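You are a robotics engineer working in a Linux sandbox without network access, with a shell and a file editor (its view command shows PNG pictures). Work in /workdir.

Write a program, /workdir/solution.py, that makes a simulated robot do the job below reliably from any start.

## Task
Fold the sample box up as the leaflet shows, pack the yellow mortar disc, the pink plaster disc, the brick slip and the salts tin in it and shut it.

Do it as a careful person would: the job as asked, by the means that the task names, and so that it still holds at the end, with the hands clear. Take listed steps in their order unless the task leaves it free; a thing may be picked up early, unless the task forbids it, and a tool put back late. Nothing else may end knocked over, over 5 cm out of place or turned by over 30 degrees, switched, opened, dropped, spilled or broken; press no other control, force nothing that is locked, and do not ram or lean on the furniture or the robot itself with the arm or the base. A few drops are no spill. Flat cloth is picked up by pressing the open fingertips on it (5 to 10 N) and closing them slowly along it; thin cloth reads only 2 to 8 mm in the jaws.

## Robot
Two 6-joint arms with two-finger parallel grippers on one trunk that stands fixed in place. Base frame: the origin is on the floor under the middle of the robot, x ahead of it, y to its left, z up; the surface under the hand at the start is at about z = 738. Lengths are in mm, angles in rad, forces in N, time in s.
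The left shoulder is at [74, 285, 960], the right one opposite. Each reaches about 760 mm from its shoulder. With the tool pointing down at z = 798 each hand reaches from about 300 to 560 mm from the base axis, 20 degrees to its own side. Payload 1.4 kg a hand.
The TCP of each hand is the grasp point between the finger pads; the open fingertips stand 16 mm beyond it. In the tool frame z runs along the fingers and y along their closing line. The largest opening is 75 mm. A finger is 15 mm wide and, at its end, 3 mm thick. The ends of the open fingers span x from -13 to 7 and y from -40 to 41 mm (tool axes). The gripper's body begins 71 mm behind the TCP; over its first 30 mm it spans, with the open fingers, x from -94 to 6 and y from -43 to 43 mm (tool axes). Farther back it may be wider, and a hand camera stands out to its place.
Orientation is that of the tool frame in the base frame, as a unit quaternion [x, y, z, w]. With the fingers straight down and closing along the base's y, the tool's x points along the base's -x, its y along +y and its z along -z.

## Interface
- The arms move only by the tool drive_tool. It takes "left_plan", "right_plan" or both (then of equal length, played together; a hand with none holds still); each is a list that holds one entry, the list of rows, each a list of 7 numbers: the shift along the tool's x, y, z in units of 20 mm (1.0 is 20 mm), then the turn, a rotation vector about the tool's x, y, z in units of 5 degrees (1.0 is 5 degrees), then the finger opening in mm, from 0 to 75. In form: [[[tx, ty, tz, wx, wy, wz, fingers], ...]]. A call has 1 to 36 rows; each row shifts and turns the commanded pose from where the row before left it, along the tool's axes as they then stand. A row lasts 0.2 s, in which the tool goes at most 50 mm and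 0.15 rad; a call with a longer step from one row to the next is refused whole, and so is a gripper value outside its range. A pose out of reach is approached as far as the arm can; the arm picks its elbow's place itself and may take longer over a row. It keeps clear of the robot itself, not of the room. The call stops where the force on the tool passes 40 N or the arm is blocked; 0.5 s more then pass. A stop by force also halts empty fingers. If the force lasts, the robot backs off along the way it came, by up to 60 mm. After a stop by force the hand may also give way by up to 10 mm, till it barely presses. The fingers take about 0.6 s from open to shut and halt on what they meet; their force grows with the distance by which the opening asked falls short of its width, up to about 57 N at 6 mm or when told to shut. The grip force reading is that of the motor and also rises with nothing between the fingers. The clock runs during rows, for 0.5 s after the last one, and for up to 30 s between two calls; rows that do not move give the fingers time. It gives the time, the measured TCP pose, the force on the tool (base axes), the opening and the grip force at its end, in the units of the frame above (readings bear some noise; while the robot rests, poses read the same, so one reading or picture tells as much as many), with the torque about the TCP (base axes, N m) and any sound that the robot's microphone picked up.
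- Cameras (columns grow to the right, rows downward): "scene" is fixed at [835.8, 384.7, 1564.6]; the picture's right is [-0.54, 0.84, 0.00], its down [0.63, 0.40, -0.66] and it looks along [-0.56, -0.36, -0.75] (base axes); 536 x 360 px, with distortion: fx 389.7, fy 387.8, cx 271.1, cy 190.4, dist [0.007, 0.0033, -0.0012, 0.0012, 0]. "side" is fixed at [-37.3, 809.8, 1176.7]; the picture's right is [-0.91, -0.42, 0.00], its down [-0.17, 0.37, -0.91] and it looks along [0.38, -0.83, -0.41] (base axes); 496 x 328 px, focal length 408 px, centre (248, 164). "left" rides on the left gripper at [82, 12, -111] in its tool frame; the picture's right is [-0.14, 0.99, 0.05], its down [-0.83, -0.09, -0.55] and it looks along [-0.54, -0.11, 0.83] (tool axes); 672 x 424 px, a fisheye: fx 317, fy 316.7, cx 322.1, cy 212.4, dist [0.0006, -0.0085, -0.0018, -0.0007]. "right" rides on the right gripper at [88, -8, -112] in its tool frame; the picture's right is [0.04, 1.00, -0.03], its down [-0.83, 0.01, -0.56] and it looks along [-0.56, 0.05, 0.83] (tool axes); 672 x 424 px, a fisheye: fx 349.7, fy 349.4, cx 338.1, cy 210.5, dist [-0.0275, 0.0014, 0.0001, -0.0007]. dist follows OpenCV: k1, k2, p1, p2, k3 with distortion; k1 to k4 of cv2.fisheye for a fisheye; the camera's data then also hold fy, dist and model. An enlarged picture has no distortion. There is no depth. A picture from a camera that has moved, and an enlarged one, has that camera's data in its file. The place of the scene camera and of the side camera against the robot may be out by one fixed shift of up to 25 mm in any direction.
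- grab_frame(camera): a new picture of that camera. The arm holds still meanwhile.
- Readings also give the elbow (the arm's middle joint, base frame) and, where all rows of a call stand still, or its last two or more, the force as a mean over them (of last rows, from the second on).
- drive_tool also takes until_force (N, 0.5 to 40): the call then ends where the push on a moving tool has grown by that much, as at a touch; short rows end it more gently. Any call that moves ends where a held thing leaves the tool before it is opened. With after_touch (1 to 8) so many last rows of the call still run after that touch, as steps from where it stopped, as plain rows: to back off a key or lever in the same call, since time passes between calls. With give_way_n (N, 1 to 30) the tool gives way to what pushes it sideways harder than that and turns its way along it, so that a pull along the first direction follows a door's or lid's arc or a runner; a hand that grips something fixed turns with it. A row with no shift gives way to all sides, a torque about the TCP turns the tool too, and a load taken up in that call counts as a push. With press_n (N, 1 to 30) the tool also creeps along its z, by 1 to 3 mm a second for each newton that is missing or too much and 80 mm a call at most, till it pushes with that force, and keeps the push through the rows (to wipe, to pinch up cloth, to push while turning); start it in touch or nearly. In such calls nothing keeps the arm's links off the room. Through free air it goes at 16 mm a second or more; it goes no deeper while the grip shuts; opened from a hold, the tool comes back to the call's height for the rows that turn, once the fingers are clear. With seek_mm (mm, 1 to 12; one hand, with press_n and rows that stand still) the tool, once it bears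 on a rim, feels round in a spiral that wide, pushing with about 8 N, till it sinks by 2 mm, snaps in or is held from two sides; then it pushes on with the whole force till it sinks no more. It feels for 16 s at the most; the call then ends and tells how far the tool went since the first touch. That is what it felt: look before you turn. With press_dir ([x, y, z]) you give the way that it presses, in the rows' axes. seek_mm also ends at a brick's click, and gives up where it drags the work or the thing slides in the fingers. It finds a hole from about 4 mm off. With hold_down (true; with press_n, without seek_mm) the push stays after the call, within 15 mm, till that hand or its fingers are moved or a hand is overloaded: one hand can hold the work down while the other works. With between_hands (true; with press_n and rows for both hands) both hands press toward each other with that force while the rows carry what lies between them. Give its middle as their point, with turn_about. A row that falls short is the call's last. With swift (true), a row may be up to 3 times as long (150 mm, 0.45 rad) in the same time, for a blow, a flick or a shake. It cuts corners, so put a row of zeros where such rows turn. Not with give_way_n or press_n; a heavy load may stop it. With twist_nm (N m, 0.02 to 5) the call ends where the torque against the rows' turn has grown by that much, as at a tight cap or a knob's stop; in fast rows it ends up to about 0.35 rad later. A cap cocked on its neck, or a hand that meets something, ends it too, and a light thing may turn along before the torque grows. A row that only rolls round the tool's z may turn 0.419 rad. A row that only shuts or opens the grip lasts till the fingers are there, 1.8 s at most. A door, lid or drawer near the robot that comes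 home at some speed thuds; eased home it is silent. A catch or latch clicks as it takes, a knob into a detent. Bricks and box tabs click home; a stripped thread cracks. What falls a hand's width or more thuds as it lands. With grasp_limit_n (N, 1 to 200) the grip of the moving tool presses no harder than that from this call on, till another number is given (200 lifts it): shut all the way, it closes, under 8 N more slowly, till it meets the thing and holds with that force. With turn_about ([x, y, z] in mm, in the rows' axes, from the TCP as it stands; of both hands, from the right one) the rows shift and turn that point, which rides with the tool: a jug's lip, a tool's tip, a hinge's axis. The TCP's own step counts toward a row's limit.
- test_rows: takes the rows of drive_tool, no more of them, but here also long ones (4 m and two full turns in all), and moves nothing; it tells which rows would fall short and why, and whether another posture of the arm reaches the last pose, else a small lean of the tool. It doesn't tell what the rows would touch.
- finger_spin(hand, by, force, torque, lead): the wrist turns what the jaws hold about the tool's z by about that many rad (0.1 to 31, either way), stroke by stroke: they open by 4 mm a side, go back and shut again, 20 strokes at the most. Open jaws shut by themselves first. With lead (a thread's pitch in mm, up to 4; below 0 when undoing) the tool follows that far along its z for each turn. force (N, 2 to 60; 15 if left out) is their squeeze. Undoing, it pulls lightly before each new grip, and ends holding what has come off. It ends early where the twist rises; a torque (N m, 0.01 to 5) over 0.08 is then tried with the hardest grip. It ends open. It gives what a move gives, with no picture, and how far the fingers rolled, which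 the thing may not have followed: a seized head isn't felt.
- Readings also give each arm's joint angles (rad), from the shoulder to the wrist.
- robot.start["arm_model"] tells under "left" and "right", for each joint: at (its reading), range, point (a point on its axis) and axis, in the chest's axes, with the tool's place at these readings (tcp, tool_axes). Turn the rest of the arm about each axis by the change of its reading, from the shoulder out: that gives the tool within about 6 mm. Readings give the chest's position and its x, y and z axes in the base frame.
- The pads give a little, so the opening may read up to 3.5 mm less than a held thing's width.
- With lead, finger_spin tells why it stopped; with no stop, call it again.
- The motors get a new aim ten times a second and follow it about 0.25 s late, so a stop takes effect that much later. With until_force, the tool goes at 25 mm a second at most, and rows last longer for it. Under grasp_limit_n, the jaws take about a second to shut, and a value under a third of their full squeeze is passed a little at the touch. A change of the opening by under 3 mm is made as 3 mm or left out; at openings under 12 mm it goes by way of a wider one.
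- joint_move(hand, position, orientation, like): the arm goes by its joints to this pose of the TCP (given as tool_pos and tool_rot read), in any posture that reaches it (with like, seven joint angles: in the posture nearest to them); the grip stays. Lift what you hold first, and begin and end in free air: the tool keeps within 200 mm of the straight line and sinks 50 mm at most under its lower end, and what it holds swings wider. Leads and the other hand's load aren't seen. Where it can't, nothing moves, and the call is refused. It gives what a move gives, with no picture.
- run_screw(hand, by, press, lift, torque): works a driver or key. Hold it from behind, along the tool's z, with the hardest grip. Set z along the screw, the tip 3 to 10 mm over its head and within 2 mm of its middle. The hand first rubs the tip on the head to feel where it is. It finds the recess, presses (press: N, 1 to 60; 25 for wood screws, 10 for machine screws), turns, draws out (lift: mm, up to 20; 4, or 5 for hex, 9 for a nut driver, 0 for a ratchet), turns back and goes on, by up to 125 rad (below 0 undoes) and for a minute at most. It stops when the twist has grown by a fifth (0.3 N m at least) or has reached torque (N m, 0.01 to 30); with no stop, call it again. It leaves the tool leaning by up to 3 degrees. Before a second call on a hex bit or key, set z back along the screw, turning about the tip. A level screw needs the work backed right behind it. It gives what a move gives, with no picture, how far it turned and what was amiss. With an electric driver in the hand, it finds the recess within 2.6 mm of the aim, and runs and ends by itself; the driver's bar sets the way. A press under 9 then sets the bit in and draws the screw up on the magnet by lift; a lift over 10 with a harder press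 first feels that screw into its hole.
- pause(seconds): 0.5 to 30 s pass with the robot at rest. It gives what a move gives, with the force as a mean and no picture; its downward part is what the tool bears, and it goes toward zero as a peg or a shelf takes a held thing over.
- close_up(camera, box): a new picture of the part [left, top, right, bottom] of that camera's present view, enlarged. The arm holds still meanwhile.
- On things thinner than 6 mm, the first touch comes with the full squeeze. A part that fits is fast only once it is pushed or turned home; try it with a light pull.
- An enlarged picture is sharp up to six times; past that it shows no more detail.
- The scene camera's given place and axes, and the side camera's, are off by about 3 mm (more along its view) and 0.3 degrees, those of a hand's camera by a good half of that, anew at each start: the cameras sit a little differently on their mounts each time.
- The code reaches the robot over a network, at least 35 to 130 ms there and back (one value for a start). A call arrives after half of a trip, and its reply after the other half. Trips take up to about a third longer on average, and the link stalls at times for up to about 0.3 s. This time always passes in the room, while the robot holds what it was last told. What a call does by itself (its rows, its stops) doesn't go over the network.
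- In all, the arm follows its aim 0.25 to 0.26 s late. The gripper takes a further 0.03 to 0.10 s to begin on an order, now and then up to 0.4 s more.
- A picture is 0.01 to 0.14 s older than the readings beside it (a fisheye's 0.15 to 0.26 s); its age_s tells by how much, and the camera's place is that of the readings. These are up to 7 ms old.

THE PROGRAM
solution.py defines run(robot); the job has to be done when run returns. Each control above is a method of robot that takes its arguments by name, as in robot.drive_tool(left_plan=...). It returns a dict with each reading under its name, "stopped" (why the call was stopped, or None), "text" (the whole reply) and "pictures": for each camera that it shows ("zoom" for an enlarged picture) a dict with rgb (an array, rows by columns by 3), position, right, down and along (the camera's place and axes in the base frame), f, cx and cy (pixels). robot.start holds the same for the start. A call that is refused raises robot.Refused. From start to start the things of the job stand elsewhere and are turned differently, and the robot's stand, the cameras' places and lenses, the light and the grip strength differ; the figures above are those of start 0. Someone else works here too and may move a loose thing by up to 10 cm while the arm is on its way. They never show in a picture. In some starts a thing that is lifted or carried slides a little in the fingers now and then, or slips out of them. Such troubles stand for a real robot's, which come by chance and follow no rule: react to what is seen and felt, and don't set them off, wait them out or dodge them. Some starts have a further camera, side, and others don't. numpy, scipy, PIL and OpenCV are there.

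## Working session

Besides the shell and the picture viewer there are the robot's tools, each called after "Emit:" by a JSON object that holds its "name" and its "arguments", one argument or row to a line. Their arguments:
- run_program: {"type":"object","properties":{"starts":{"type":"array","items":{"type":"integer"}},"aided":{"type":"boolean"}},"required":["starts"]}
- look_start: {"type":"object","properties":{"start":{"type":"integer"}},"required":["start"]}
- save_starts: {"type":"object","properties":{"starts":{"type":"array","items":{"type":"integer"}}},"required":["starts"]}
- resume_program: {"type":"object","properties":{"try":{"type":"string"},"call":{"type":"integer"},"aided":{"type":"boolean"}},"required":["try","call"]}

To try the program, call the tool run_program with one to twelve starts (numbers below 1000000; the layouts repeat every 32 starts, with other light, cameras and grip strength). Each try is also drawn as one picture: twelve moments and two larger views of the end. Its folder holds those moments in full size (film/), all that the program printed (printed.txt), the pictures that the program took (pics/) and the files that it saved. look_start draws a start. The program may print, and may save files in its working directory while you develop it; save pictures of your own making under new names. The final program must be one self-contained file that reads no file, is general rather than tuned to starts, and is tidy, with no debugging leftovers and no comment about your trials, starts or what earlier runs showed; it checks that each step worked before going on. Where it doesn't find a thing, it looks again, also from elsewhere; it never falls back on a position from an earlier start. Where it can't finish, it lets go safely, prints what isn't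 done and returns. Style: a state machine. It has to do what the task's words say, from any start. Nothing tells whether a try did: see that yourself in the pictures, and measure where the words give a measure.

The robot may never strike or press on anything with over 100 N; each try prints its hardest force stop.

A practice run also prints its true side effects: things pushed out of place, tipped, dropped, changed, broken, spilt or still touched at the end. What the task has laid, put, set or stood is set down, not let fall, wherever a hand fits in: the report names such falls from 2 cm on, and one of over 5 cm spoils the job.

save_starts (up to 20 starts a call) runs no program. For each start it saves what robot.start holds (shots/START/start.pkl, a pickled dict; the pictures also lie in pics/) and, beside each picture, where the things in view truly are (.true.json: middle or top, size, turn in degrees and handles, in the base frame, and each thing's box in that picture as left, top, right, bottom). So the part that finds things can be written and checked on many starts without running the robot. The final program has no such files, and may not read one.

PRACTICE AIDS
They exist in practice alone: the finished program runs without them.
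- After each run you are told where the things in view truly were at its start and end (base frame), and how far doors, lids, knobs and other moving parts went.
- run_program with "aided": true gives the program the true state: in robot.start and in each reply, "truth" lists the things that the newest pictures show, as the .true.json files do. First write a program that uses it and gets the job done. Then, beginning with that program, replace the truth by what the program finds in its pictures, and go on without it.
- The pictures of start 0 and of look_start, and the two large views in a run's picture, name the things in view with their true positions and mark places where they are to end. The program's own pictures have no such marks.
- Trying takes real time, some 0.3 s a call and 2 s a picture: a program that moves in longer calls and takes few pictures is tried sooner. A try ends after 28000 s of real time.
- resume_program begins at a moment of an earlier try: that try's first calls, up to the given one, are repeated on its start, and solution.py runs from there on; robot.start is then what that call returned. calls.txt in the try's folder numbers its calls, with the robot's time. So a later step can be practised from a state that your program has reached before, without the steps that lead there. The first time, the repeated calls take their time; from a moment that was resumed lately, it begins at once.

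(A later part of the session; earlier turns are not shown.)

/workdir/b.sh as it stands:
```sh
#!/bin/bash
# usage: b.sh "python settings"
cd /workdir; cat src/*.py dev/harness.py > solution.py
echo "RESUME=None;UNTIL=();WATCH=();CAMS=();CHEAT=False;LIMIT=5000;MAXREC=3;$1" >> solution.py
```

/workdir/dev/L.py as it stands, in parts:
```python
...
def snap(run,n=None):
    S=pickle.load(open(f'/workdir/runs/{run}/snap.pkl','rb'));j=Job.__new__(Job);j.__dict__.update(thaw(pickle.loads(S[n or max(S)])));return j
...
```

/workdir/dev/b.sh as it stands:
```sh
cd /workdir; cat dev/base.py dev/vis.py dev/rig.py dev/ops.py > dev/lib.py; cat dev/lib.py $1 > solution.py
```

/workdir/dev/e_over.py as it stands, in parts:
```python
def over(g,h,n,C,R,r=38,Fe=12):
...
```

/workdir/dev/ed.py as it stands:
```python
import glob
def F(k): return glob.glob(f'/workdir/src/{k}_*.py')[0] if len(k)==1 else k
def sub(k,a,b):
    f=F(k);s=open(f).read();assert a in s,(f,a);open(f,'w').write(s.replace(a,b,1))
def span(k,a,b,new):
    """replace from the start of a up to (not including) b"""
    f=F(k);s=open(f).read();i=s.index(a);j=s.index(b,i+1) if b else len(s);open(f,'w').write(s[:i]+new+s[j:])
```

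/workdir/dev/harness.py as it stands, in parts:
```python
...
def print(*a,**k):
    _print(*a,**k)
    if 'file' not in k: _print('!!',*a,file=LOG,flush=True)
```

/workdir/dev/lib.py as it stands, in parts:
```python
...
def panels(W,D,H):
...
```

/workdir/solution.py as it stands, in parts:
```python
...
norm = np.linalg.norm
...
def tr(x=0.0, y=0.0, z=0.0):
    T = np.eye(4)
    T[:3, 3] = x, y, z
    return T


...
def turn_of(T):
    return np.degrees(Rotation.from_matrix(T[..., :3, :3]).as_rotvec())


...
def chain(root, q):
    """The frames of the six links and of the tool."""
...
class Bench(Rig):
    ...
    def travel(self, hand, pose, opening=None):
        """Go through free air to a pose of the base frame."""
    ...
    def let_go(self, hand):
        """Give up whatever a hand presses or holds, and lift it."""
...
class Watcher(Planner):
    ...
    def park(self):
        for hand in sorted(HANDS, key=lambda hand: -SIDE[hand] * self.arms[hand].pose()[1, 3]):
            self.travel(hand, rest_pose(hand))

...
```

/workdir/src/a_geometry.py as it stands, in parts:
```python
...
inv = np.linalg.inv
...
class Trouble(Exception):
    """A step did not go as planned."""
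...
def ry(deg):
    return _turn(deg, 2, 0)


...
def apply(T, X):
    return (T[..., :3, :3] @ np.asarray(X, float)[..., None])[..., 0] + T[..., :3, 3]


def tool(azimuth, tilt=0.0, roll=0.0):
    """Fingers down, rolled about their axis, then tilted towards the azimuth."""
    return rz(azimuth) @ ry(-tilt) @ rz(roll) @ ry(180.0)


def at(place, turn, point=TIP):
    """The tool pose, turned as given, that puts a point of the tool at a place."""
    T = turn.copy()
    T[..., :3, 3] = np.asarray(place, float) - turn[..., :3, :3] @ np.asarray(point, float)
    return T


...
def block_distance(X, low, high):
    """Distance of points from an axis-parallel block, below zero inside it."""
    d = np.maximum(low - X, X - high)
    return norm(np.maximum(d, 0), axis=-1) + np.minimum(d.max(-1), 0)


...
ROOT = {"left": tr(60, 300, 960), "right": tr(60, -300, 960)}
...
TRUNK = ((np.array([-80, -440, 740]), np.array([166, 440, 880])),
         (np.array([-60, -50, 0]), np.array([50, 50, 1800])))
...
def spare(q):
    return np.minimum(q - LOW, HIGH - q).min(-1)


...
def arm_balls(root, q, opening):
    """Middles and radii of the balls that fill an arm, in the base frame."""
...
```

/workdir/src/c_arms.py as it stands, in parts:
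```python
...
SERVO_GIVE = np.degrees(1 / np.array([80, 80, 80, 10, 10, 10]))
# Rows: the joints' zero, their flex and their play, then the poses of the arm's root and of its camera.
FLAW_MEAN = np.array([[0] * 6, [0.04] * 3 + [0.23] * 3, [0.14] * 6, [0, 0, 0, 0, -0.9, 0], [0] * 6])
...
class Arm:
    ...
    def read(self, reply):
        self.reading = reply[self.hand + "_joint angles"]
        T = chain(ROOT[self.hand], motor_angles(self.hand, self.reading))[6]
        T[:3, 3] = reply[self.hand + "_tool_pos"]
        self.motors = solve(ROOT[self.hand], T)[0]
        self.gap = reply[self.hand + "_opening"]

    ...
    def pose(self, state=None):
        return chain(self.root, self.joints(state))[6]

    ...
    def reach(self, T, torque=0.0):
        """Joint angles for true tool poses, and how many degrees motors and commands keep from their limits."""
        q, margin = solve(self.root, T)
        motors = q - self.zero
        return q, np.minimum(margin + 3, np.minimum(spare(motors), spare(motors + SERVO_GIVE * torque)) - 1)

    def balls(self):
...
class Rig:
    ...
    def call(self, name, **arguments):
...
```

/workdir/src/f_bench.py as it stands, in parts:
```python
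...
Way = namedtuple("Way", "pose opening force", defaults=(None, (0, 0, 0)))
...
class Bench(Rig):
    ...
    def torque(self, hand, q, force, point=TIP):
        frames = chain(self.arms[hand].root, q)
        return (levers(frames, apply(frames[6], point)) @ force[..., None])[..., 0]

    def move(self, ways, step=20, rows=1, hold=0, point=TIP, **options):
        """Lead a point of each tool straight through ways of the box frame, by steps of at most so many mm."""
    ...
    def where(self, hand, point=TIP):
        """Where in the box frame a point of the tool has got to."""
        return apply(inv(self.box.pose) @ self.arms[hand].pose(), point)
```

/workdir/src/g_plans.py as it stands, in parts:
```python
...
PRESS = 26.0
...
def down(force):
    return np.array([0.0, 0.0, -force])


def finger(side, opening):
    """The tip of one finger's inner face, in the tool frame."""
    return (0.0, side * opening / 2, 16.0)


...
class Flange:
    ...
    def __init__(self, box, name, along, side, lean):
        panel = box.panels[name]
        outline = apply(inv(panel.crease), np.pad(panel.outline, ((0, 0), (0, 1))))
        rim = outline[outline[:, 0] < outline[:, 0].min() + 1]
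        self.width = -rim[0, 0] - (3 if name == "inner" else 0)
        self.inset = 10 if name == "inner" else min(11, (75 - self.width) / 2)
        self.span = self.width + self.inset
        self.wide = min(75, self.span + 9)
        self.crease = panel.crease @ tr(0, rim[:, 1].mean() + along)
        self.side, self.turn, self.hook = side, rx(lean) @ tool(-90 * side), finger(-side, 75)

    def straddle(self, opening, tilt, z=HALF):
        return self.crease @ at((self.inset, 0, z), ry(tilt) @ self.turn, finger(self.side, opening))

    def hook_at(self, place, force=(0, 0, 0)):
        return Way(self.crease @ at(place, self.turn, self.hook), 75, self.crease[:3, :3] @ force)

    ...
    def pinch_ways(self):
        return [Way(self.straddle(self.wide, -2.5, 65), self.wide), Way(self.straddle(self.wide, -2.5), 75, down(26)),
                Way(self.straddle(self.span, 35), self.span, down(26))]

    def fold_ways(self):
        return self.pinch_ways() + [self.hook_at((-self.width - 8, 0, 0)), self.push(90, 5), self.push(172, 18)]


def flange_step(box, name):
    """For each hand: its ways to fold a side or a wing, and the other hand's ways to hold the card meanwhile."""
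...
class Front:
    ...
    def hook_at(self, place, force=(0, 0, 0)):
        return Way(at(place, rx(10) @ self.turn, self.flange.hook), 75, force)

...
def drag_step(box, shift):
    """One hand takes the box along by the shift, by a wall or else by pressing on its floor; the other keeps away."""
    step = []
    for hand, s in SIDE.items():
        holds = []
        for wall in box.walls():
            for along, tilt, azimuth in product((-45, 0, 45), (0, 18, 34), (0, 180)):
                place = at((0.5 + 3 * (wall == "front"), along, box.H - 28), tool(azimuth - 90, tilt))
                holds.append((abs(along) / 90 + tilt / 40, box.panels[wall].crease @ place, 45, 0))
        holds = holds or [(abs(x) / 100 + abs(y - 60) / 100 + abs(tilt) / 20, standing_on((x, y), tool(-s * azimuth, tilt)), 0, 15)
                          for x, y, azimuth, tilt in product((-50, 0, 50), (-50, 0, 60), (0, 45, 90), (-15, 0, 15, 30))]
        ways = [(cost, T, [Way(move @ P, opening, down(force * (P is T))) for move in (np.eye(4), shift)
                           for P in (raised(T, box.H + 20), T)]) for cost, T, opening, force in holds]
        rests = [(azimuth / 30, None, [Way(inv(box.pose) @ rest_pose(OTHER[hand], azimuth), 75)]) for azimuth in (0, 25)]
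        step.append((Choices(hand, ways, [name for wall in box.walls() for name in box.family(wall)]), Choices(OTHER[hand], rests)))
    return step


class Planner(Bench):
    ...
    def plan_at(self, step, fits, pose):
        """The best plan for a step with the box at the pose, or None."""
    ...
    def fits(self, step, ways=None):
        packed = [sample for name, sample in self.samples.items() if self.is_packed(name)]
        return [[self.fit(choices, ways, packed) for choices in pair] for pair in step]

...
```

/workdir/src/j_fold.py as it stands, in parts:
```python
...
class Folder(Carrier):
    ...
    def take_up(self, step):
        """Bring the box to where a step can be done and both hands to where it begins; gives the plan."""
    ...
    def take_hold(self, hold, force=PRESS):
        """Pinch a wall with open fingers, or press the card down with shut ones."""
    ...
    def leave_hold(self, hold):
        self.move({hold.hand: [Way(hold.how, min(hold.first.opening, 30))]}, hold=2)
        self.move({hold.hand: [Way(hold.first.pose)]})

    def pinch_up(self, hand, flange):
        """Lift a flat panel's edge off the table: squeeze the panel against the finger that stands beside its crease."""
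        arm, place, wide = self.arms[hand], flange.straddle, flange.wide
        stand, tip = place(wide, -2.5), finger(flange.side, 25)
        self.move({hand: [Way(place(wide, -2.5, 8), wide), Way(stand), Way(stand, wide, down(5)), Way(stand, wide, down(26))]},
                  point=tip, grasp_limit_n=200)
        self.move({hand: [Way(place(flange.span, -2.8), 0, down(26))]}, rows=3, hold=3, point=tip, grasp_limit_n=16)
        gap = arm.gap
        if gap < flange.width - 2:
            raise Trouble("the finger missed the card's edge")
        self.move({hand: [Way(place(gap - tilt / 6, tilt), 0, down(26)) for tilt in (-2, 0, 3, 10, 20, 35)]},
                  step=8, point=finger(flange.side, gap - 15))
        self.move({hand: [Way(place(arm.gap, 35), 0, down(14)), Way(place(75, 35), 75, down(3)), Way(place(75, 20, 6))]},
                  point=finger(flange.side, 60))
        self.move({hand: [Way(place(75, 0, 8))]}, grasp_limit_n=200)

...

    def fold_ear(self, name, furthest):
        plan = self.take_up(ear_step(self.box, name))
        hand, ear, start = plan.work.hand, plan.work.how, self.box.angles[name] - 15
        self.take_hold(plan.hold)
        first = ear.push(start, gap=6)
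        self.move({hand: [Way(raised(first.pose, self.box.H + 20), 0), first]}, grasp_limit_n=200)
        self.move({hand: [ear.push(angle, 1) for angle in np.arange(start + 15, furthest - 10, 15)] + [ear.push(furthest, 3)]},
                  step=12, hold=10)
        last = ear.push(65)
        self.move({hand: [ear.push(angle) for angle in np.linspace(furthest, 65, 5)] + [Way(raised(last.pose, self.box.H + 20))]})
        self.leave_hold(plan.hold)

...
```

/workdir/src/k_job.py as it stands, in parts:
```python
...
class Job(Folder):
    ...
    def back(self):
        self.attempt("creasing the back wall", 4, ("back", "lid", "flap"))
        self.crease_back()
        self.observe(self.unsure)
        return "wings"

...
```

```bash
cd /workdir && cat runs/063_start10/log.txt | cut -c1-150 | grep -v "transfer\|rise" | head -90; cat runs/063_start1/log.txt | cut -c1-150 | tail -30
```

```text
0 === survey t=0 real=0
27 samples yello [693.  53.] pink  [ 466. -126.] brick [533.   0.] salts [408.  16.]
72 size [186.  185.   50.9   8.2   3.7] [476.6 268.5 750.9] 14 {'yello': array([693.,  53.]), 'pink ': array([ 466., -126.]), 'brick': array([533.,   
72 === sides t=143 real=102
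72 plan 1.0 left [477. 269.] 14 here 0s
76 samples salts [407.  15.]/[409.  13.]
80 samples salts [407.  15.]/[409.  13.]
86 plan 1.0 left [477. 269.] 14 here 0s
91 track [477. 269.] 14 | 
92  take_hold+5 r[-48 -77   0] e[-3  3 -5] o0 
93  pinch_up+4 l[106   2   0] e[1 2 0] o70 
94  pinch_up+6 l[104   3   0] e[3 3 0] o61 
95  pinch_up+10 l[78  5 -3] e[-7  5 -8] o29 
96  pinch_up+12 l[87  1  5] e[-2  1 -3] o75 
97  pinch_up+14 l[120   0   5] e[ 1  0 -3] o75 
98  swing_over+4 l[145   1   2] e[2 0 3] o75 sideR=3
99  swing_over+16 l[139   9   9] e[ 3  8 -7] o75 sideR=11 box[-3.  3.  3.]
100  swing_over+16 l[137  14  10] e[  5  13 -13] o75  box[-6.  4.  4.]
101  swing_over+16 l[135  16  10] e[  4  15 -14] o75  box[-7.  5.  5.]
102  swing_over+16 l[133  18  11] e[  3  17 -14] o75  box[-9.  5.  5.]
103  swing_over+16 l[132  19  12] e[  3  18 -14] o75 sideR=14 box[-9.  5.  6.]
104  swing_over+16 l[131  20  11] e[  4  19 -16] o75  box[-10.   6.   6.]
105  swing_over+16 l[131  20  12] e[  4  19 -15] o75  box[-10.   6.   6.]
106  swing_over+16 l[131  20  11] e[  4  19 -16] o75  box[-10.   6.   6.]
107  swing_over+16 l[131  20  11] e[  4  19 -16] o75  box[-11.   6.   6.]
108  swing_over+16 l[131  20  12] e[  4  19 -15] o75  box[-11.   6.   6.]
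109  swing_over+16 l[131  20  12] e[  4  19 -16] o75  box[-11.   6.   6.]
110  swing_over+16 l[131  20  11] e[  3  19 -16] o75  box[-11.   6.   6.]
111  swing_over+16 l[131  21  11] e[  4  19 -16] o75  box[-11.   6.   6.]
112  swing_over+16 l[131  21  11] e[  4  19 -16] o75  box[-11.   6.   6.]
113  swing_over+16 l[131  21  12] e[  3  19 -15] o75  box[-11.   6.   6.]
114  swing_over+16 l[131  21  12] e[  4  19 -16] o75  box[-11.   6.   6.]
115  swing_over+16 l[131  21  11] e[  4  19 -16] o75  box[-11.   6.   6.]
116  swing_over+16 l[64 -5  7] e[-62  -4 -11] o75 sideR=1 box[-11.   6.   7.]
117  fold_flange+10 l[50 -2  1] e[-4 -2 -3] o75  box[-11.   6.   7.]
119  fold_flange+12 l[105  -2  67] e[-3 -2 -3] o75  box[-11.   6.   7.]
120  leave_hold+1 r[-49 -77   5] e[-4  3  0] o0  box[-11.   7.   7.]
121  leave_hold+2 r[-47 -78  69] e[-2  1 -1] o0  box[-11.   7.   7.]
126 track [465. 273.] 21 sideR:0 feR:-0 beR:0 | 
126 === sides t=238 real=194
126 plan 1.4 left [465. 273.] 21 here 0s
131 track [465. 273.] 21 | 
132  take_hold+5 r[-48 -75   0] e[-3  4 -4] o0 
133  pinch_up+4 l[105   2  -4] e[ 0  2 -4] o71 
134  pinch_up+6 l[104   2   1] e[4 3 0] o60 
135  pinch_up+10 l[76  5 -7] e[-10   4 -12] o23 sideR=3
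136  pinch_up+12 l[87 -1  5] e[-2 -1 -3] o75 
137  pinch_up+14 l[120  -2   5] e[ 0 -2 -3] o75 
138  swing_over+4 l[144  -1   3] e[ 1 -2  4] o75 
139  swing_over+16 l[138   4  12] e[ 2  4 -5] o75 sideR=16 box[-4.  1.  1.]
140  swing_over+16 l[101   0   8] e[-29   0 -13] o75 sideR=4 box[-6.  3.  3.]
141  swing_over+16 l[73 -4 31] e[-24  -3  -7] o75  box[-6.  3.  3.]
142  swing_over+16 l[37  1  7] e[-25   1 -13] o75  box[-6.  3.  3.]
143  fold_flange+10 l[37  3  0] e[-17   3  -2] o74  box[-6.  3.  3.]
145  fold_flange+12 l[105  -1  65] e[-3 -1 -4] o75  box[-6.  3.  3.]
146  leave_hold+1 r[-46 -76   4] e[-1  3  0] o0  box[-5.  3.  3.]
147  leave_hold+2 r[-45 -80  71] e[ 0 -1  1] o0  box[-5.  3.  3.]
152 track [459. 273.] 24 sideR:1 feR:0 beR:-0/-0 | 
152 === sides t=305 real=257
152 plan 1.1 left [459. 273.] 24 here 0s
157 track [459. 273.] 24 | 
158  take_hold+5 r[-45 -75   6] e[0 0 0] o0 
!! sides: stopped in row 11 (right hand): the arm was blocked (hand on something outside); the commanded pose is now the measured one
158 === recover t=316 real=266
159  let_go+6 l[115  -1  59] e[0 1 0] o71 
161  let_go+6 r[-43 -75   3] e[1 0 0] o0 
169 track [458. 272.] 23 sideR:4 feR:-0 beR:-0/-0 | 
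169 === sides t=331 real=277
169 plan 1.1 left [458. 272.] 23 here 0s
174 track [458. 272.] 23 | 
175  take_hold+5 r[-45 -75   3] e[0 0 0] o0 
!! sides: stopped in row 11 (right hand): the arm was blocked (hand on something outside); the commanded pose is now the measured one
175 === recover t=342 real=286
176  let_go+6 l[116  -2  63] e[0 0 0] o71 
178  let_go+6 r[-48 -76   4] e[-2 -1  0] o0 
186 track [457. 271.] 23 sideR:4 feR:-0 beR:-0/-0 | 
186 === sides t=356 real=297
186 plan 1.1 left [457. 271.] 23 here 0s
191 track [457. 271.] 23 | 
192  take_hold+5 r[-44 -76   3] e[0 0 0] o0 
!! sides: stopped in row 11 (right hand): the arm was blocked (hand on something outside); the commanded pose is now the measured one
192 === recover t=368 real=305
193  let_go+6 l[117   0  61] e[0 0 0] o71 
195  let_go+6 r[-47 -78   4] e[-2 -1  0] o0 
203 track [456. 270.] 23 sideR:4 feR:-0 beR:-0/-0 | 
!! 203 sides real=315 {'ng the sideR': 5, 'recovering': 3}
155  swing_over+16 l[62 17 25] e[12 -1  6] o75 
156  swing_over+16 l[62 17 25] e[12 -1  6] o75 
157  swing_over+16 l[62 17 25] e[12 -1  6] o75 
158  swing_over+16 l[62 17 25] e[12 -1  6] o75 
159  swing_over+16 l[62 17 25] e[12 -1  6] o75 
160  swing_over+16 l[62 17 25] e[12 -1  6] o75 
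161  swing_over+16 l[62 17 25] e[12 -1  6] o75 
!! sides: the panel doesn't fold over
161 === recover t=285 real=229
162  let_go+6 l[39 15 29] e[14 -2  5] o75 feR=-5 sideR=116 beR=-5
163  rise+6 l[26 18 79] e[ 2  1 -1] o75 sideR=84
164  let_go+6 r[-12 -64   5] e[2 1 3] o0 
165  rise+6 r[-14 -64  79] e[ 0  1 -1] o0 
171 track [338. 188.] 18 sideR:84/84 feR:-5/-5 beR:-5/-5 | 
171 === sides t=308 real=247
171 plan -0.1 left [385. 225.] 0 MOVE 21s
176 track [338. 188.] 18 | 
177  take_hold+3 l[87 44 26] e[-1 -1 -1] o2 sideR=90
178  slide+5 l[115  41  26] e[-3  0 -1] o2  box[21.  8. -8.]
179  slide+7 l[115  41  26] e[-3  0 -1] o30 sideR=84 box[21.  8. -8.]
180  rise+6 l[120  41  78] e[ 1  0 -2] o30  box[21.  8. -8.]
185 track [356. 202.] 10 sideR:84/84 | 
!! sides: the hands can't slide the box
185 === recover t=357 real=299
186  let_go+6 l[ 41 178 188] e[ 3  1 -2] o75 
187  rise+6 l[ 40 178 206] e[ 2  1 -3] o75 
188  let_go+6 r[-61 -53 182] e[0 0 0] o75 
189  rise+6 r[-60 -52 202] e[1 1 0] o75 
194 track [356. 202.] 10 sideL:0/0 feL:0/0 beL:0 | 
!! 194 sides real=305 {'ng the sideR': 2, 'recovering': 3}
```

```bash
cd /workdir && cat > dev/p1.py <<'EOF'
import sys;sys.path.insert(0,'dev')
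from ed import *
span('j','    def pinch_up(','    def fold_ear(','''    def pinch_up(self, hand, flange, angle=0.0):
        """Lift a low panel's edge: squeeze the panel against the finger that stands beside its crease, and tilt the hand.

        Gives the angle to which it will about spring back.
        """
        arm, place, wide = self.arms[hand], flange.straddle, flange.wide
        stand, tip, span = place(wide, -2.5), finger(flange.side, 25), flange.width * np.cos(np.radians(angle))
        self.move({hand: [Way(place(wide, -2.5, 8), wide), Way(stand), Way(stand, wide, down(5)), Way(stand, wide, down(PRESS))]},
                  point=tip, grasp_limit_n=200)
        self.move({hand: [Way(place(span + flange.inset, -2.8), 0, flange.thrust)]}, rows=3, hold=3, point=tip, grasp_limit_n=17)
        gap = arm.gap
        if gap < span - 6:
            raise Trouble("the finger missed the card's edge")
        self.move({hand: [Way(place(gap - tilt / 6, tilt), 0, flange.thrust) for tilt in (-2, 0, 3, 10, 20, 35)]},
                  step=8, point=finger(flange.side, gap - 15))
        if arm.gap < span - 16:
            raise Trouble("the finger slipped off the card's edge")
        self.move({hand: [Way(place(arm.gap, 35), 0, down(14)), Way(place(75, 35), 75, down(3)), Way(place(75, 20, 6))]},
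                  point=finger(flange.side, 60))
        self.move({hand: [Way(place(75, 0, 8))]}, grasp_limit_n=200)
        return angle + 13

    def swing_over(self, hand, flange, angle):
        """Catch a raised panel with the outer finger and feel it round its crease, till it leans well over."""
        width, hook, push = flange.width, flange.hook, 3
        x, _, z = np.maximum(apply(ry(angle), (-width, 0, 0)) + down(14), (-width, 0, -1))
        self.move({hand: [flange.hook_at((-width - 8, 0, z + 9)), flange.hook_at((-width - 8, 0, z), down(2 * (z < 1))),
                          flange.hook_at((x, 0, z), (4 if angle < 30 else 1, 0, 0))]}, step=8, point=hook, grasp_limit_n=200)
        for _ in range(22):
            x, _, z = apply(inv(flange.crease), self.where(hand, hook))
            flank = 10 if x < -1 else 0
            before, angle = angle, np.degrees(np.arctan2(z + flank, -x))
            if angle > 122:
                return
            push = np.clip(push + (1.5 if angle < before + 5 else -0.5), 3, 11)
            inward = (push + 4) / np.tan(np.radians(np.clip(angle + 25, 45, 90)))
            place = apply(ry(angle + 18), (-width if flank else 12 - width, 0, 0)) + down(flank)
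            self.move({hand: [flange.hook_at(place, apply(ry(angle + 5), (inward, 0, push)))]}, step=6, point=hook)
        raise Trouble("the panel doesn't fold over")

    def fold_flange(self, name, seconds):
        """Fold a side or a wing right over and hold it there, so that it springs back to upright."""
        plan = self.take_up(flange_step(self.box, name))
        hand, flange, hook, angle = plan.work.hand, plan.work.how, plan.work.how.hook, self.box.angles[name]
        self.take_hold(plan.hold)
        if angle >= 20:
            self.move({hand: [flange.hook_at((-flange.width - 8, 0, 65))]})
        while angle < 20:
            angle = self.pinch_up(hand, flange, angle)
        self.swing_over(hand, flange, angle)
        self.move({hand: [flange.push(150, 5), flange.push(170, 7), flange.push(175, 16)]}, step=8, point=hook)
        self.call("pause", seconds=seconds)
        self.move({hand: [flange.push(175), flange.push(140), flange.push(100), flange.hook_at((-15, 0, 45)),
                          flange.hook_at((-15, 0, 70))]}, point=hook)
        self.leave_hold(plan.hold)

''')
sub('g','''finger(-side, 75)
''','''finger(-side, 75)
        self.thrust = down(PRESS) + 8 * self.crease[:3, 0]
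''')
sub('g','''75, down(26)),
                Way(self.straddle(self.span, 35), self.span, down(26))]''','''75, down(PRESS)),
                Way(self.straddle(self.span, 35), self.span, self.thrust)]''')
sub('c','''        return q, np.minimum(margin + 3, np.minimum(spare(motors), spare(motors + SERVO_GIVE * torque)) - 1)
''','''        ahead = SERVO_GIVE * torque + 0 * q
        return q, np.min([margin + 3, spare(motors) - 1, spare(motors + ahead) - 1, 3 * (MOST_AHEAD - abs(ahead).max(-1))], 0)
''')
sub('c','''# Rows: the joints' zero''','''MOST_AHEAD = 18.5
# Rows: the joints' zero''')
sub('g','''            for along, tilt, azimuth in product((-45, 0, 45), (0, 18, 34), (0, 180)):
                place = at((0.5 + 3 * (wall == "front"), along, box.H - 28), tool(azimuth - 90, tilt))
                holds.append((abs(along) / 90 + tilt / 40, box.panels[wall].crease @ place, 45, 0))
''','''            for along, tilt, azimuth, lean in product((-45, 0, 45), (0, 18, 34), (-90, 90), (0, 14)[:1 + (wall != "front")]):
                place = ry(lean) @ at((0.5 + 3 * (wall == "front"), along, box.H - 28), tool(azimuth, tilt))
                holds.append((abs(along) / 90 + tilt / 40 + lean / 7, box.panels[wall].crease @ place, 45, 0))
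''')
EOF
python3 dev/p1.py && cat > dev/t1.py <<'EOF'
exec(open('/workdir/dev/L.py').read())
for r in ('063_start0','063_start1','063_start10'):
    j=snap(r,71 if r[-2:]=='t1' else 72)
    for n in ('sideL','sideR'):
        st=flange_step(j.box,n);p=j.plan_at(st,j.fits(st),j.box.pose)
        if p:
            W=p.work.how.fold_ways();a=j.arms[p.work.hand];q=a.reach(j.box.pose@np.array([w.pose for w in W]))[0]
            print(r,n,p.worth,p.work.hand);print((SERVO_GIVE*j.torque(p.work.hand,q,np.array([w.force for w in W],float)@j.box.pose[:3,:3].T))[[1,2,5]])
        else: print(r,n,None)
EOF
python3 dev/t1.py
```

```text
063_start0 sideL None
063_start0 sideR None
063_start1 sideL None
063_start1 sideR None
063_start10 sideL None
063_start10 sideR None
```

```bash
cd /workdir && sed -i 's/^for r in/MOST_AHEAD=99\nfor r in/' dev/t1.py && python3 dev/t1.py
```

```text
063_start0 sideL -0.09215529795234545 right
[[  0.1   6.3   3.5   8.7 -15.4  -0.3]
 [ -1.2   5.2   0.3 -21.4 -16.1   5.4]
 [ -0.3   5.2   2.3   0.7 -11.9   0.6]]
063_start0 sideR None
063_start1 sideL None
063_start1 sideR None
063_start10 sideL None
063_start10 sideR 1.23797206332591 left
[[ 0.   9.3  4.5 -0.8 17.  -0.3]
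 [-0.7 10.2  7.7 28.1 10.3  5.4]
 [-0.2  5.5  3.3  3.8 11.6  0.6]]
```

```bash
cd /workdir && cat > dev/x.py <<'EOF'
def EXP(j):
    h='right';a=j.arms[h];B=inv(j.box.pose)
    for x,y,az,tilt,roll in ((400,-330,0,30,0),(400,-330,0,50,0),(330,-330,0,-30,0),(400,-330,90,45,0),(640,-330,0,35,0),(520,-330,0,10,0),(560,-330,40,45,0),(400,-330,0,60,90)):
        try:
            T=at((x,y,j.table.z+5),tool(az,tilt,roll));j.travel(h,tr(0,0,30)@T,0);j.move({h:[Way(B@T,0),Way(B@T,0,down(12))]});last=''
            for f in range(14,39,2):
                q=a.aim;off=SERVO_GIVE*j.torque(h,q,down(f));D=inv(a.pose())@chain(a.root,q+off)[6]
                now=f'{f} {off} d{norm(D[:3,3]):.0f} r{norm(turn_of(D)):.0f}'
                j.move({h:[Way(B@T,0,down(f))]});last=now+f' real{(a.command-a.motors)[3:5]}'
            print('ok',last)
        except Trouble as e: print(last,'|',now,str(e)[20:60])
        j.let_go(h)
    j.state='done'
EOF
./b.sh "CHEAT=True;RESUME=('063_start10',72)"; cat dev/x.py >> solution.py
```

```text
(no output)
```

Emit:
{"name": "resume_program", "arguments": {
  "try": "063_start10",
  "call": 72,
  "aided": true
}}

```text
start 10: the program ran to its end; ended at 203 s after 43 calls; force stops 0; side effects: none; picture: runs/064_start10/film.png
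truly, at the start (base frame, mm): sample box middle [485.0, 269.0, 747.0], turned 14.0 degrees; yellow mortar disc middle [704.0, 51.0, 754.0], turned -86.0 degrees; sample box inside top [485.0, 270.0, 748.0], turned 14.0 degrees; pink plaster disc middle [478.0, -128.0, 754.0], turned 21.0 degrees; brick slip middle [542.0, 0.0, 755.0], turned 13.0 degrees; salts tin middle [417.0, 14.0, 755.0], turned 43.0 degrees; sample box left side middle [371.0, 239.0, 747.0], turned to 0.0 degrees (shut 90.0, open 0.0); sample box left front ear middle [400.0, 126.0, 747.0], turned to -0.0 degrees (shut 90.0, open 0.0); sample box left back ear middle [341.0, 353.0, 747.0], turned to 0.0 degrees (shut 90.0, open 0.0); sample box front wall middle [515.0, 154.0, 747.0], turned to -0.0 degrees (shut 90.0, open 0.0); sample box wall top middle [522.0, 126.0, 747.0], turned to -0.0 degrees (shut 90.0, open 0.0); sample box inner wall middle [529.0, 99.0, 747.0], turned to -0.0 degrees (shut 90.0, open 0.0); sample box back wall middle [456.0, 383.0, 747.0], turned to -0.0 degrees (shut 90.0, open 0.0); sample box left lid wing middle [322.0, 469.0, 747.0], turned to 0.0 degrees (shut 90.0, open 0.0); sample box right side middle [600.0, 298.0, 747.0], turned to 0.0 degrees (shut 90.0, open 0.0); sample box lid middle [428.0, 492.0, 747.0], turned to 0.0 degrees (shut 90.0, open 0.0)
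truly, at the end (base frame, mm): sample box middle [485.0, 269.0, 747.0], turned 14.0 degrees; yellow mortar disc middle [704.0, 51.0, 754.0], turned -86.0 degrees; sample box inside top [485.0, 270.0, 748.0], turned 14.0 degrees; pink plaster disc middle [478.0, -128.0, 754.0], turned 21.0 degrees; brick slip middle [542.0, 0.0, 755.0], turned 13.0 degrees; salts tin middle [417.0, 14.0, 755.0], turned 43.0 degrees; sample box left back ear middle [341.0, 353.0, 747.0], turned to 0.0 degrees (shut 90.0, open 0.0); sample box left side middle [371.0, 239.0, 747.0], turned to 0.0 degrees (shut 90.0, open 0.0); sample box left lid wing middle [322.0, 469.0, 747.0], turned to 0.0 degrees (shut 90.0, open 0.0); sample box back wall middle [456.0, 383.0, 747.0], turned to -0.0 degrees (shut 90.0, open 0.0); sample box left front ear middle [400.0, 126.0, 747.0], turned to -0.0 degrees (shut 90.0, open 0.0); sample box lid middle [428.0, 492.0, 747.0], turned to 0.0 degrees (shut 90.0, open 0.0); sample box front wall middle [515.0, 154.0, 747.0], turned to -0.0 degrees (shut 90.0, open 0.0); sample box wall top middle [522.0, 126.0, 747.0], turned to -0.0 degrees (shut 90.0, open 0.0); sample box right back ear middle [571.0, 412.0, 747.0], turned to 0.0 degrees (shut 90.0, open 0.0); sample box right side middle [600.0, 298.0, 747.0], turned to 0.0 degrees (shut 90.0, open 0.0)
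truly, parts that move: sample box left side turns from 90 (shut) to 0 (open) degrees: 0 at the start, 0 to 0 on the way, 0 at the end; sample box left front ear turns from 90 (shut) to 0 (open) degrees: -0 at the start, -0 to -0 on the way, -0 at the end; sample box left back ear turns from 90 (shut) to 0 (open) degrees: 0 at the start, 0 to 0 on the way, 0 at the end; sample box front wall turns from 90 (shut) to 0 (open) degrees: -0 at the start, -0 to -0 on the way, -0 at the end; sample box wall top turns from 90 (shut) to 0 (open) degrees: -0 at the start, -0 to -0 on the way, -0 at the end; sample box inner wall turns from 90 (shut) to 0 (open) degrees: -0 at the start, -0 to -0 on the way, -0 at the end; sample box back wall turns from 90 (shut) to 0 (open) degrees: -0 at the start, -0 to -0 on the way, -0 at the end; sample box left lid wing turns from 90 (shut) to 0 (open) degrees: 0 at the start, 0 to 0 on the way, 0 at the end
24 [ 0.   5.5  3.9 12.3 -0.7  0. ] d9 r2 real[ 0.5 -0.2] | 26 [ 0.   5.9  4.3 13.3 -0.8  0. ] d9 r2 short of its way
20 [ 0.   4.6  3.  19.1 -1.2  0. ] d14 r3 real[ 0.8 -0.2] | 22 [ 0.   5.   3.3 21.  -1.3  0. ] d12 r3 short of its way
20 [ 0.   4.6  3.  19.1 -1.2  0. ] d14 r3 real[ 0.8 -0.2] | 22 [ 0.   5.   3.3 21.  -1.3  0. ] d12 r3 ight hand): the arm was blocked; the com
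20 [ 0.   4.6  3.  19.1 -1.2  0. ] d14 r3 real[ 0.8 -0.2] | 22 [ 0.   5.   3.3 21.  -1.3  0. ] d12 r3 ght hand): the arm was blocked (forearm 
20 [ 0.   4.6  3.  19.1 -1.2  0. ] d14 r3 real[ 0.8 -0.2] | 22 [ 0.   5.   3.3 21.  -1.3  0. ] d12 r3 ght hand): the arm was blocked; the comm
20 [ 0.   4.6  3.  19.1 -1.2  0. ] d14 r3 real[ 0.8 -0.2] | 22 [ 0.   5.   3.3 21.  -1.3  0. ] d12 r3 ght hand): the arm was blocked (forearm 
20 [ 0.   4.6  3.  19.1 -1.2  0. ] d14 r3 real[ 0.8 -0.2] | 22 [ 0.   5.   3.3 21.  -1.3  0. ] d12 r3 ght hand): the arm was blocked; the comm
20 [ 0.   4.6  3.  19.1 -1.2  0. ] d14 r3 real[ 0.8 -0.2] | 22 [ 0.   5.   3.3 21.  -1.3  0. ] d12 r3  reach its place
115 done real=31 {}
```

```bash
cd /workdir && cat > dev/x.py <<'EOF'
def EXP(j):
    h='left';a=j.arms[h];B=inv(j.box.pose);j.park()
    for x,y,az,tilt,roll in ((450,300,0,35,0),(450,300,0,50,0),(380,300,0,-22,0),(450,300,-90,45,0),(590,300,0,25,0),(540,300,0,5,0),(560,250,-40,45,0),(450,300,0,50,90)):
        now=last=''
        try:
            T=at((x,y,j.table.z+8),tool(az,tilt,roll));j.travel(h,tr(0,0,30)@T,0);j.move({h:[Way(B@T,0),Way(B@T,0,down(12))]})
            for f in range(14,37,2):
                q=a.aim;off=SERVO_GIVE*j.torque(h,q,down(f));D=inv(a.pose())@chain(a.root,q+off)[6]
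                now=f'{f} {off[1:5]} d{norm(D[:3,3]):.0f} r{norm(turn_of(D)):.0f}'
                j.move({h:[Way(B@T,0,down(f))]});last=now+f' real{(a.command-a.motors)[3:5]}'
            print('ok',last)
        except Trouble as e: print(last,'|',now,str(e)[20:60])
        j.let_go(h)
    j.state='done'
EOF
./b.sh "CHEAT=True;RESUME=('063_start10',72)"; cat dev/x.py >> solution.py
```

```text
(no output)
```

Emit:
{"name": "resume_program", "arguments": {
  "try": "063_start10",
  "call": 72,
  "aided": true
}}

```text
start 10: the program ran to its end; ended at 295 s after 121 calls; force stops 0; side effects: none; picture: runs/065_start10/film.png
truly, at the start (base frame, mm): sample box middle [485.0, 269.0, 747.0], turned 14.0 degrees; yellow mortar disc middle [704.0, 51.0, 754.0], turned -86.0 degrees; sample box inside top [485.0, 270.0, 748.0], turned 14.0 degrees; pink plaster disc middle [478.0, -128.0, 754.0], turned 21.0 degrees; brick slip middle [542.0, 0.0, 755.0], turned 13.0 degrees; salts tin middle [417.0, 14.0, 755.0], turned 43.0 degrees; sample box left side middle [371.0, 239.0, 747.0], turned to 0.0 degrees (shut 90.0, open 0.0); sample box left front ear middle [400.0, 126.0, 747.0], turned to -0.0 degrees (shut 90.0, open 0.0); sample box left back ear middle [341.0, 353.0, 747.0], turned to 0.0 degrees (shut 90.0, open 0.0); sample box front wall middle [515.0, 154.0, 747.0], turned to -0.0 degrees (shut 90.0, open 0.0); sample box wall top middle [522.0, 126.0, 747.0], turned to -0.0 degrees (shut 90.0, open 0.0); sample box inner wall middle [529.0, 99.0, 747.0], turned to -0.0 degrees (shut 90.0, open 0.0); sample box back wall middle [456.0, 383.0, 747.0], turned to -0.0 degrees (shut 90.0, open 0.0); sample box left lid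 wing middle [322.0, 469.0, 747.0], turned to 0.0 degrees (shut 90.0, open 0.0); sample box right side middle [600.0, 298.0, 747.0], turned to 0.0 degrees (shut 90.0, open 0.0); sample box lid middle [428.0, 492.0, 747.0], turned to 0.0 degrees (shut 90.0, open 0.0)
truly, at the end (base frame, mm): sample box middle [485.0, 269.0, 747.0], turned 14.0 degrees; yellow mortar disc middle [704.0, 51.0, 754.0], turned -86.0 degrees; sample box inside top [485.0, 271.0, 748.0], turned 14.0 degrees; pink plaster disc middle [478.0, -128.0, 754.0], turned 21.0 degrees; brick slip middle [542.0, 0.0, 755.0], turned 13.0 degrees; salts tin middle [417.0, 14.0, 755.0], turned 43.0 degrees; sample box back wall middle [456.0, 383.0, 747.0], turned to 0.0 degrees (shut 90.0, open 0.0); sample box left side middle [371.0, 239.0, 747.0], turned to 0.0 degrees (shut 90.0, open 0.0); sample box left back ear middle [342.0, 353.0, 747.0], turned to 0.0 degrees (shut 90.0, open 0.0); sample box right side middle [600.0, 298.0, 747.0], turned to 0.0 degrees (shut 90.0, open 0.0); sample box front wall middle [515.0, 154.0, 747.0], turned to 0.0 degrees (shut 90.0, open 0.0); sample box right back ear middle [571.0, 412.0, 747.0], turned to 0.0 degrees (shut 90.0, open 0.0); sample box left front ear middle [400.0, 126.0, 747.0], turned to 0.0 degrees (shut 90.0, open 0.0); sample box lid middle [428.0, 493.0, 747.0], turned to -0.0 degrees (shut 90.0, open 0.0); sample box wall top middle [522.0, 126.0, 747.0], turned to -0.0 degrees (shut 90.0, open 0.0); sample box left lid wing middle [322.0, 469.0, 747.0], turned to 0.0 degrees (shut 90.0, open 0.0)
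truly, parts that move: sample box left side turns from 90 (shut) to 0 (open) degrees: 0 at the start, 0 to 0 on the way, 0 at the end; sample box left front ear turns from 90 (shut) to 0 (open) degrees: -0 at the start, -0 to -0 on the way, 0 at the end; sample box left back ear turns from 90 (shut) to 0 (open) degrees: 0 at the start, 0 to 0 on the way, 0 at the end; sample box front wall turns from 90 (shut) to 0 (open) degrees: -0 at the start, -0 to -0 on the way, 0 at the end; sample box wall top turns from 90 (shut) to 0 (open) degrees: -0 at the start, -0 to -0 on the way, -0 at the end; sample box inner wall turns from 90 (shut) to 0 (open) degrees: -0 at the start, -0 to -0 on the way, -0 at the end; sample box back wall turns from 90 (shut) to 0 (open) degrees: -0 at the start, -0 to -0 on the way, 0 at the end; sample box left lid wing turns from 90 (shut) to 0 (open) degrees: 0 at the start, 0 to 0 on the way, 0 at the end
32 [ 8.5  5.9 20.3  0.1] d173 r34 real[19.7 -0.5] | 34 [ 9.1  6.3 21.6  0.1] d184 r36 hort of its way
24 [ 6.4  4.3 23.1  0.1] d167 r34 real[23.2 -0.3] | 26 [ 6.9  4.7 25.   0.1] d181 r36 hort of its way
ok 36 [  7.8   2.1 -28.2  -0.1] d112 r18 real[-27.2  -0.3]
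ok 36 [ 9.3  4.2 -8.6 19. ] d107 r19 real[-8.2 18.1]
ok 36 [13.2  7.7 14.1  0. ] d202 r34 real[13.9 -0.2]
ok 36 [11.9  5.8 -4.4 -0. ] d119 r13 real[-3.7 -0.4]
30 [10.3  6.4 20.1  9.1] d202 r37 real[20.1  8.1] | 32 [11.   6.8 21.4  9.7] d215 r40 ft hand): the arm was blocked (hand on s
26 [ 6.8  3.9 27.7  6.7] d181 r37 real[26.   6.2] | 28 [ 7.4  4.2 29.8  7.2] d195 r40 ft hand): the arm was blocked; the comma
193 done real=135 {}
```

```bash
cd /workdir && grep -n -i "reach\|blocked" runs/065_start10/calls.txt | cut -c1-400 | head; tail -2 runs/065_start10/calls.txt | cut -c1-300; cat > dev/t2.py <<'EOF'
exec(open('/workdir/dev/L.py').read())
j=snap('063_start10',72)
for h,x,y,az,tilt,roll,f in (('left',450,300,0,35,0,34),('left',450,300,0,50,0,26),('right',400,-330,0,30,0,26),('right',400,-330,0,50,0,22),('left',450,300,0,50,90,26),('left',590,300,0,25,0,36)):
    a=j.arms[h];T=at((x,y,j.table.z+8),tool(az,tilt,roll));q=a.reach(T)[0];c=q+SERVO_GIVE*j.torque(h,q,down(f))-a.zero
    X,r=arm_balls(ROOT[h],c,0.);d=block_distance(X,*TRUNK[0])-r;k=d.argmin()
    print(c,chain(ROOT[h],c)[6][:3,3],round(d[k]),k,X[k],r[k],X[(X[:,0]-r)[:51].argmin()])
EOF
python3 dev/t2.py
```

```text
192 293.2 s drive_tool
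193 294.8 s drive_tool
[ 0.9 35.9 48.8  7.2 -1.  -2. ] [265.  298.6 696.8] -15 52 [177.3 296.2 821.9] 26.0 [229.2 298.8 820.1]
[  0.9  35.5  61.9 -20.8  -1.1  -2. ] [273.9 298.6 680.3] -36 52 [156.2 295.9 777.8] 26.0 [206.8 298.5 789.8]
[-5.8 25.8 54.8  0.8  1.5 -4.1] [ 285.5 -322.   721.4] -16 52 [ 176.2 -320.6  828.1] 26.0 [ 227.5 -322.1  836. ]
[ -7.5  28.6  73.4 -34.6   3.9  -3.8] [ 265.4 -318.5  701.2] -59 52 [ 133.3 -315.6  777.9] 26.0 [ 181.1 -318.4  798. ]
[ 10.9  43.8  66.  -30.9  -2.  -80.4] [280.4 292.4 663.9] 28 55 [233.  333.4 899.6] 42.0 [247.1 336.1 826.7]
[ 0.7 68.8 -8.3 39.6 -0.9 -2.1] [414.1 300.2 643.2] 91 62 [ 205.8  301.9 1008.9] 44.0 [395.9 300.5 770.3]
```

```bash
cd /workdir && cat > dev/p1.py <<'EOF'
import sys;sys.path.insert(0,'dev')
from ed import *
sub('c','''        return q, np.min([margin + 3, spare(motors) - 1, spare(motors + ahead) - 1, 3 * (MOST_AHEAD - abs(ahead).max(-1))], 0)
''','''        turn = np.hypot(ahead[..., 1:4].sum(-1), ahead[..., 4])
        return q, np.min([margin + 3, spare(motors) - 1, spare(motors + ahead) - 1, 2 * (BLOCKING_TURN - turn)], 0)
''')
sub('c','''MOST_AHEAD = 18.5
''','''# A command that is turned much farther than this from the tool makes the arm count as blocked.
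BLOCKING_TURN = 37.0
''')
EOF
python3 dev/p1.py; python3 dev/t1.py; (python3 dev/dry2.py 0 1 2 > dev/o1.txt &  python3 dev/dry2.py 10 5 13 > dev/o2.txt; wait); cut -c1-420 dev/o1.txt dev/o2.txt
```

```text
063_start0 sideL -0.09215529795234545 right
[[  0.1   6.3   3.5   8.7 -15.4  -0.3]
 [ -1.2   5.2   0.3 -21.4 -16.1   5.4]
 [ -0.3   5.2   2.3   0.7 -11.9   0.6]]
063_start0 sideR None
063_start1 sideL None
063_start1 sideR None
063_start10 sideL None
063_start10 sideR None
GiveUp('packing failed 16 times') ['pack:81', 'attempt:23']
0 50s rows3361 calls414 pics89 SU SI pir0 SI Dl370,25,30 SI EA EA Dl370,25,0 EA Dl460,25,-0 EA EA FR yer0 brr0 BA WI Dr415,-150,-0 WI Dr430,-175,20 WI LI Dr460,-175,-0 LI PA brr0 PA yer10 PA pir10 PA sar0 PA sar0 PA sar0 PA sar0 PA sar0 PA sar0 PA sar0 PA sar0 PA sar0 PA sar0 PA sar0 PA sar0 PA sar0 PA
Trouble("the hands can't do this step anywhere on the table") ['wings:67', 'flanges:36', 'fold_flange:112', 'take_up:15', 'plan:372']
1 58s rows2323 calls253 pics63 SU SI pir0 brr10 sar0 FLATl430,75,17 SI Dl385,50,30 SI EA EA EA Dl460,50,0 EA Dl355,50,0 EA FR Dl370,50,0 BA WI Dl355,25,-10 WI
Trouble("the hands can't do this step anywhere on the table") ['sides:41', 'flanges:36', 'fold_flange:112', 'take_up:15', 'plan:372']
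2 37s rows408 calls46 pics9 SU SI brr0 FLATl385,225,-1 SI
Trouble("the hands can't do this step anywhere on the table") ['wings:67', 'flanges:36', 'fold_flange:112', 'take_up:15', 'plan:372']
10 57s rows2225 calls246 pics59 SU SI pir0 brr30 sar0 FLATl430,25,14 SI Dl355,-25,20 SI EA EA EA Dl400,-50,20 EA Dl460,-50,0 EA FR BA WI Dr430,-100,-0 WI
Trouble("the hands can't do this step anywhere on the table") ['wings:67', 'flanges:36', 'fold_flange:112', 'take_up:15', 'plan:372']
5 53s rows2167 calls237 pics58 SU SI pir0 sar0 FLATl400,25,17 SI Dl370,25,30 SI EA EA EA Dl400,25,30 EA Dl460,25,0 EA FR BA WI Dl400,50,0 WI
Trouble("the hands can't do this step anywhere on the table") ['wings:67', 'flanges:36', 'fold_flange:112', 'take_up:15', 'plan:372']
13 29s rows2401 calls247 pics56 SU SI yer0 SI Dl310,225,-10 SI EA EA EA brr0 sar20 Dl460,175,-0 EA EA FR pir0 Dl460,50,0 BA WI Dl355,-0,-10 WI
```

```bash
cd /workdir && sed -i 's/self.thrust = down(PRESS) + 8 \* self.crease/self.thrust = down(PRESS) + 0 * self.crease/' src/g_plans.py && cat > dev/x.py <<'EOF'
def EXP(j):
    name='sideR';plan=j.take_up(flange_step(j.box,name));hand,fl=plan.work.hand,plan.work.how;arm=j.arms[hand];place=fl.straddle;wide=fl.wide
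    print(hand,fl.side,fl.width,fl.turn[:3,2]*57)
    j.take_hold(plan.hold,18)
    for G1,G2,H in ((16,16,0),(16,25,0),(18,25,6)):
        stand,tip=place(wide,-2.5),finger(fl.side,25);F=down(26)+H*fl.crease[:3,0]
        j.move({hand: [Way(place(wide, -2.5, 8), wide), Way(stand), Way(stand, wide, down(5)), Way(stand, wide, down(PRESS))]},point=tip, grasp_limit_n=200)
        j.move({hand: [Way(place(fl.span, -2.8), 0, F)]}, rows=3, hold=3, point=tip, grasp_limit_n=G1);gap=arm.gap;out=[gap]
        for t in (0,4,8,13,18,24,30,35):
            j.move({hand: [Way(place(gap - t / 6, t), 0, F)]},step=8,rows=2, point=finger(fl.side, gap - 15),grasp_limit_n=G1 if t<15 else G2)
            r=j.call('grab_frame',camera=hand)
            out+=[f"| {t}: a{j.ang[name]:.0f} g{arm.gap:.0f} {apply(inv(fl.crease),j.where(hand,finger(-fl.side,arm.gap)))[2]-apply(inv(fl.crease),j.where(hand,finger(fl.side,arm.gap)))[2]:.0f}"]
            if arm.gap<38: break
        print(*out);ok=arm.gap>38
        j.move({hand: [Way(place(arm.gap, t), 0, down(14)), Way(place(75, t), 75, down(3)), Way(place(75, 0, 8))]},point=finger(fl.side, 60))
        if ok: break
    j.state='done'
EOF
./b.sh "CHEAT=True;RESUME=('063_start10',72);BLOCKING_TURN=39"; cat dev/x.py >> solution.py; sed -i 's/MOST_AHEAD=99/BLOCKING_TURN=39/' dev/t1.py; python3 dev/t1.py | tail -4
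```

```text
063_start10 sideR 0.8046254371703441 left
[[ 0.   9.2  4.4 -1.5 17.  -0.3]
 [ 0.   9.1  5.5 18.9 14.1  3.8]
 [-0.2  5.4  3.2  3.2 11.7  0.6]]
```

Emit:
{"name": "resume_program", "arguments": {
  "try": "063_start10",
  "call": 72,
  "aided": true
}}

```text
start 10: the program ran to its end; ended at 224 s after 61 calls; force stops 0; side effects: post box is still touched; picture: runs/066_start10/film.png
truly, at the start (base frame, mm): sample box middle [485.0, 269.0, 747.0], turned 14.0 degrees; yellow mortar disc middle [704.0, 51.0, 754.0], turned -86.0 degrees; sample box inside top [485.0, 270.0, 748.0], turned 14.0 degrees; pink plaster disc middle [478.0, -128.0, 754.0], turned 21.0 degrees; brick slip middle [542.0, 0.0, 755.0], turned 13.0 degrees; salts tin middle [417.0, 14.0, 755.0], turned 43.0 degrees; sample box left side middle [371.0, 239.0, 747.0], turned to 0.0 degrees (shut 90.0, open 0.0); sample box left front ear middle [400.0, 126.0, 747.0], turned to -0.0 degrees (shut 90.0, open 0.0); sample box left back ear middle [341.0, 353.0, 747.0], turned to 0.0 degrees (shut 90.0, open 0.0); sample box front wall middle [515.0, 154.0, 747.0], turned to -0.0 degrees (shut 90.0, open 0.0); sample box wall top middle [522.0, 126.0, 747.0], turned to -0.0 degrees (shut 90.0, open 0.0); sample box inner wall middle [529.0, 99.0, 747.0], turned to -0.0 degrees (shut 90.0, open 0.0); sample box back wall middle [456.0, 383.0, 747.0], turned to -0.0 degrees (shut 90.0, open 0.0); sample box left lid wing middle [322.0, 469.0, 747.0], turned to 0.0 degrees (shut 90.0, open 0.0); sample box right side middle [600.0, 298.0, 747.0], turned to 0.0 degrees (shut 90.0, open 0.0); sample box lid middle [428.0, 492.0, 747.0], turned to 0.0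 degrees (shut 90.0, open 0.0)
truly, at the end (base frame, mm): sample box middle [483.0, 269.0, 747.0], turned 15.0 degrees; yellow mortar disc middle [704.0, 51.0, 754.0], turned -86.0 degrees; sample box inside top [482.0, 271.0, 748.0], turned 15.0 degrees; pink plaster disc middle [478.0, -128.0, 754.0], turned 21.0 degrees; brick slip middle [542.0, 0.0, 755.0], turned 13.0 degrees; salts tin middle [440.0, -226.0, 755.0], turned 13.0 degrees; sample box right side middle [597.0, 299.0, 753.0], turned to 15.2 degrees (shut 90.0, open 0.0); sample box front wall middle [513.0, 155.0, 747.0], turned to 0.0 degrees (shut 90.0, open 0.0); sample box left front ear middle [399.0, 125.0, 747.0], turned to 0.0 degrees (shut 90.0, open 0.0); sample box wall top middle [521.0, 127.0, 747.0], turned to -0.0 degrees (shut 90.0, open 0.0); sample box right back ear middle [566.0, 413.0, 753.0], turned to 0.0 degrees (shut 90.0, open 0.0); sample box left side middle [368.0, 239.0, 747.0], turned to 0.0 degrees (shut 90.0, open 0.0); sample box inner wall middle [528.0, 99.0, 747.0], turned to -0.0 degrees (shut 90.0, open 0.0); sample box back wall middle [452.0, 383.0, 747.0], turned to -0.0 degrees (shut 90.0, open 0.0); sample box right front ear middle [627.0, 186.0, 753.0], turned to -0.0 degrees (shut 90.0, open 0.0); sample box left back ear middle [338.0, 352.0, 747.0], turned to 0.0 degrees (shut 90.0, open 0.0)
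truly, parts that move: sample box left side turns from 90 (shut) to 0 (open) degrees: 0 at the start, 0 to 0 on the way, 0 at the end; sample box left front ear turns from 90 (shut) to 0 (open) degrees: -0 at the start, -0 to -0 on the way, 0 at the end; sample box left back ear turns from 90 (shut) to 0 (open) degrees: 0 at the start, 0 to 0 on the way, 0 at the end; sample box front wall turns from 90 (shut) to 0 (open) degrees: -0 at the start, -0 to -0 on the way, 0 at the end; sample box wall top turns from 90 (shut) to 0 (open) degrees: -0 at the start, -0 to -0 on the way, -0 at the end; sample box inner wall turns from 90 (shut) to 0 (open) degrees: -0 at the start, -0 to -0 on the way, -0 at the end; sample box back wall turns from 90 (shut) to 0 (open) degrees: -0 at the start, -0 to -0 on the way, -0 at the end; sample box left lid wing turns from 90 (shut) to 0 (open) degrees: 0 at the start, 0 to 0 on the way, 0 at the end
left 1 50.91702802787485 [  0.   23.2 -52.1]
60.8 | 0: a3 g60 1 | 4: a8 g59 5 | 8: a13 g59 9 | 13: a1 g39 9 | 18: a1 g18 5
58.1 | 0: a4 g58 1 | 4: a9 g57 5 | 8: a14 g57 9 | 13: a19 g55 14 | 18: a4 g20 6
Trouble('stopped in row 2 (left hand): the arm was blocked (hand on something outside); the commanded pose is now the measured one') ['move:2025', 'move:942', 'play:470']
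133 sides real=83 {}
```

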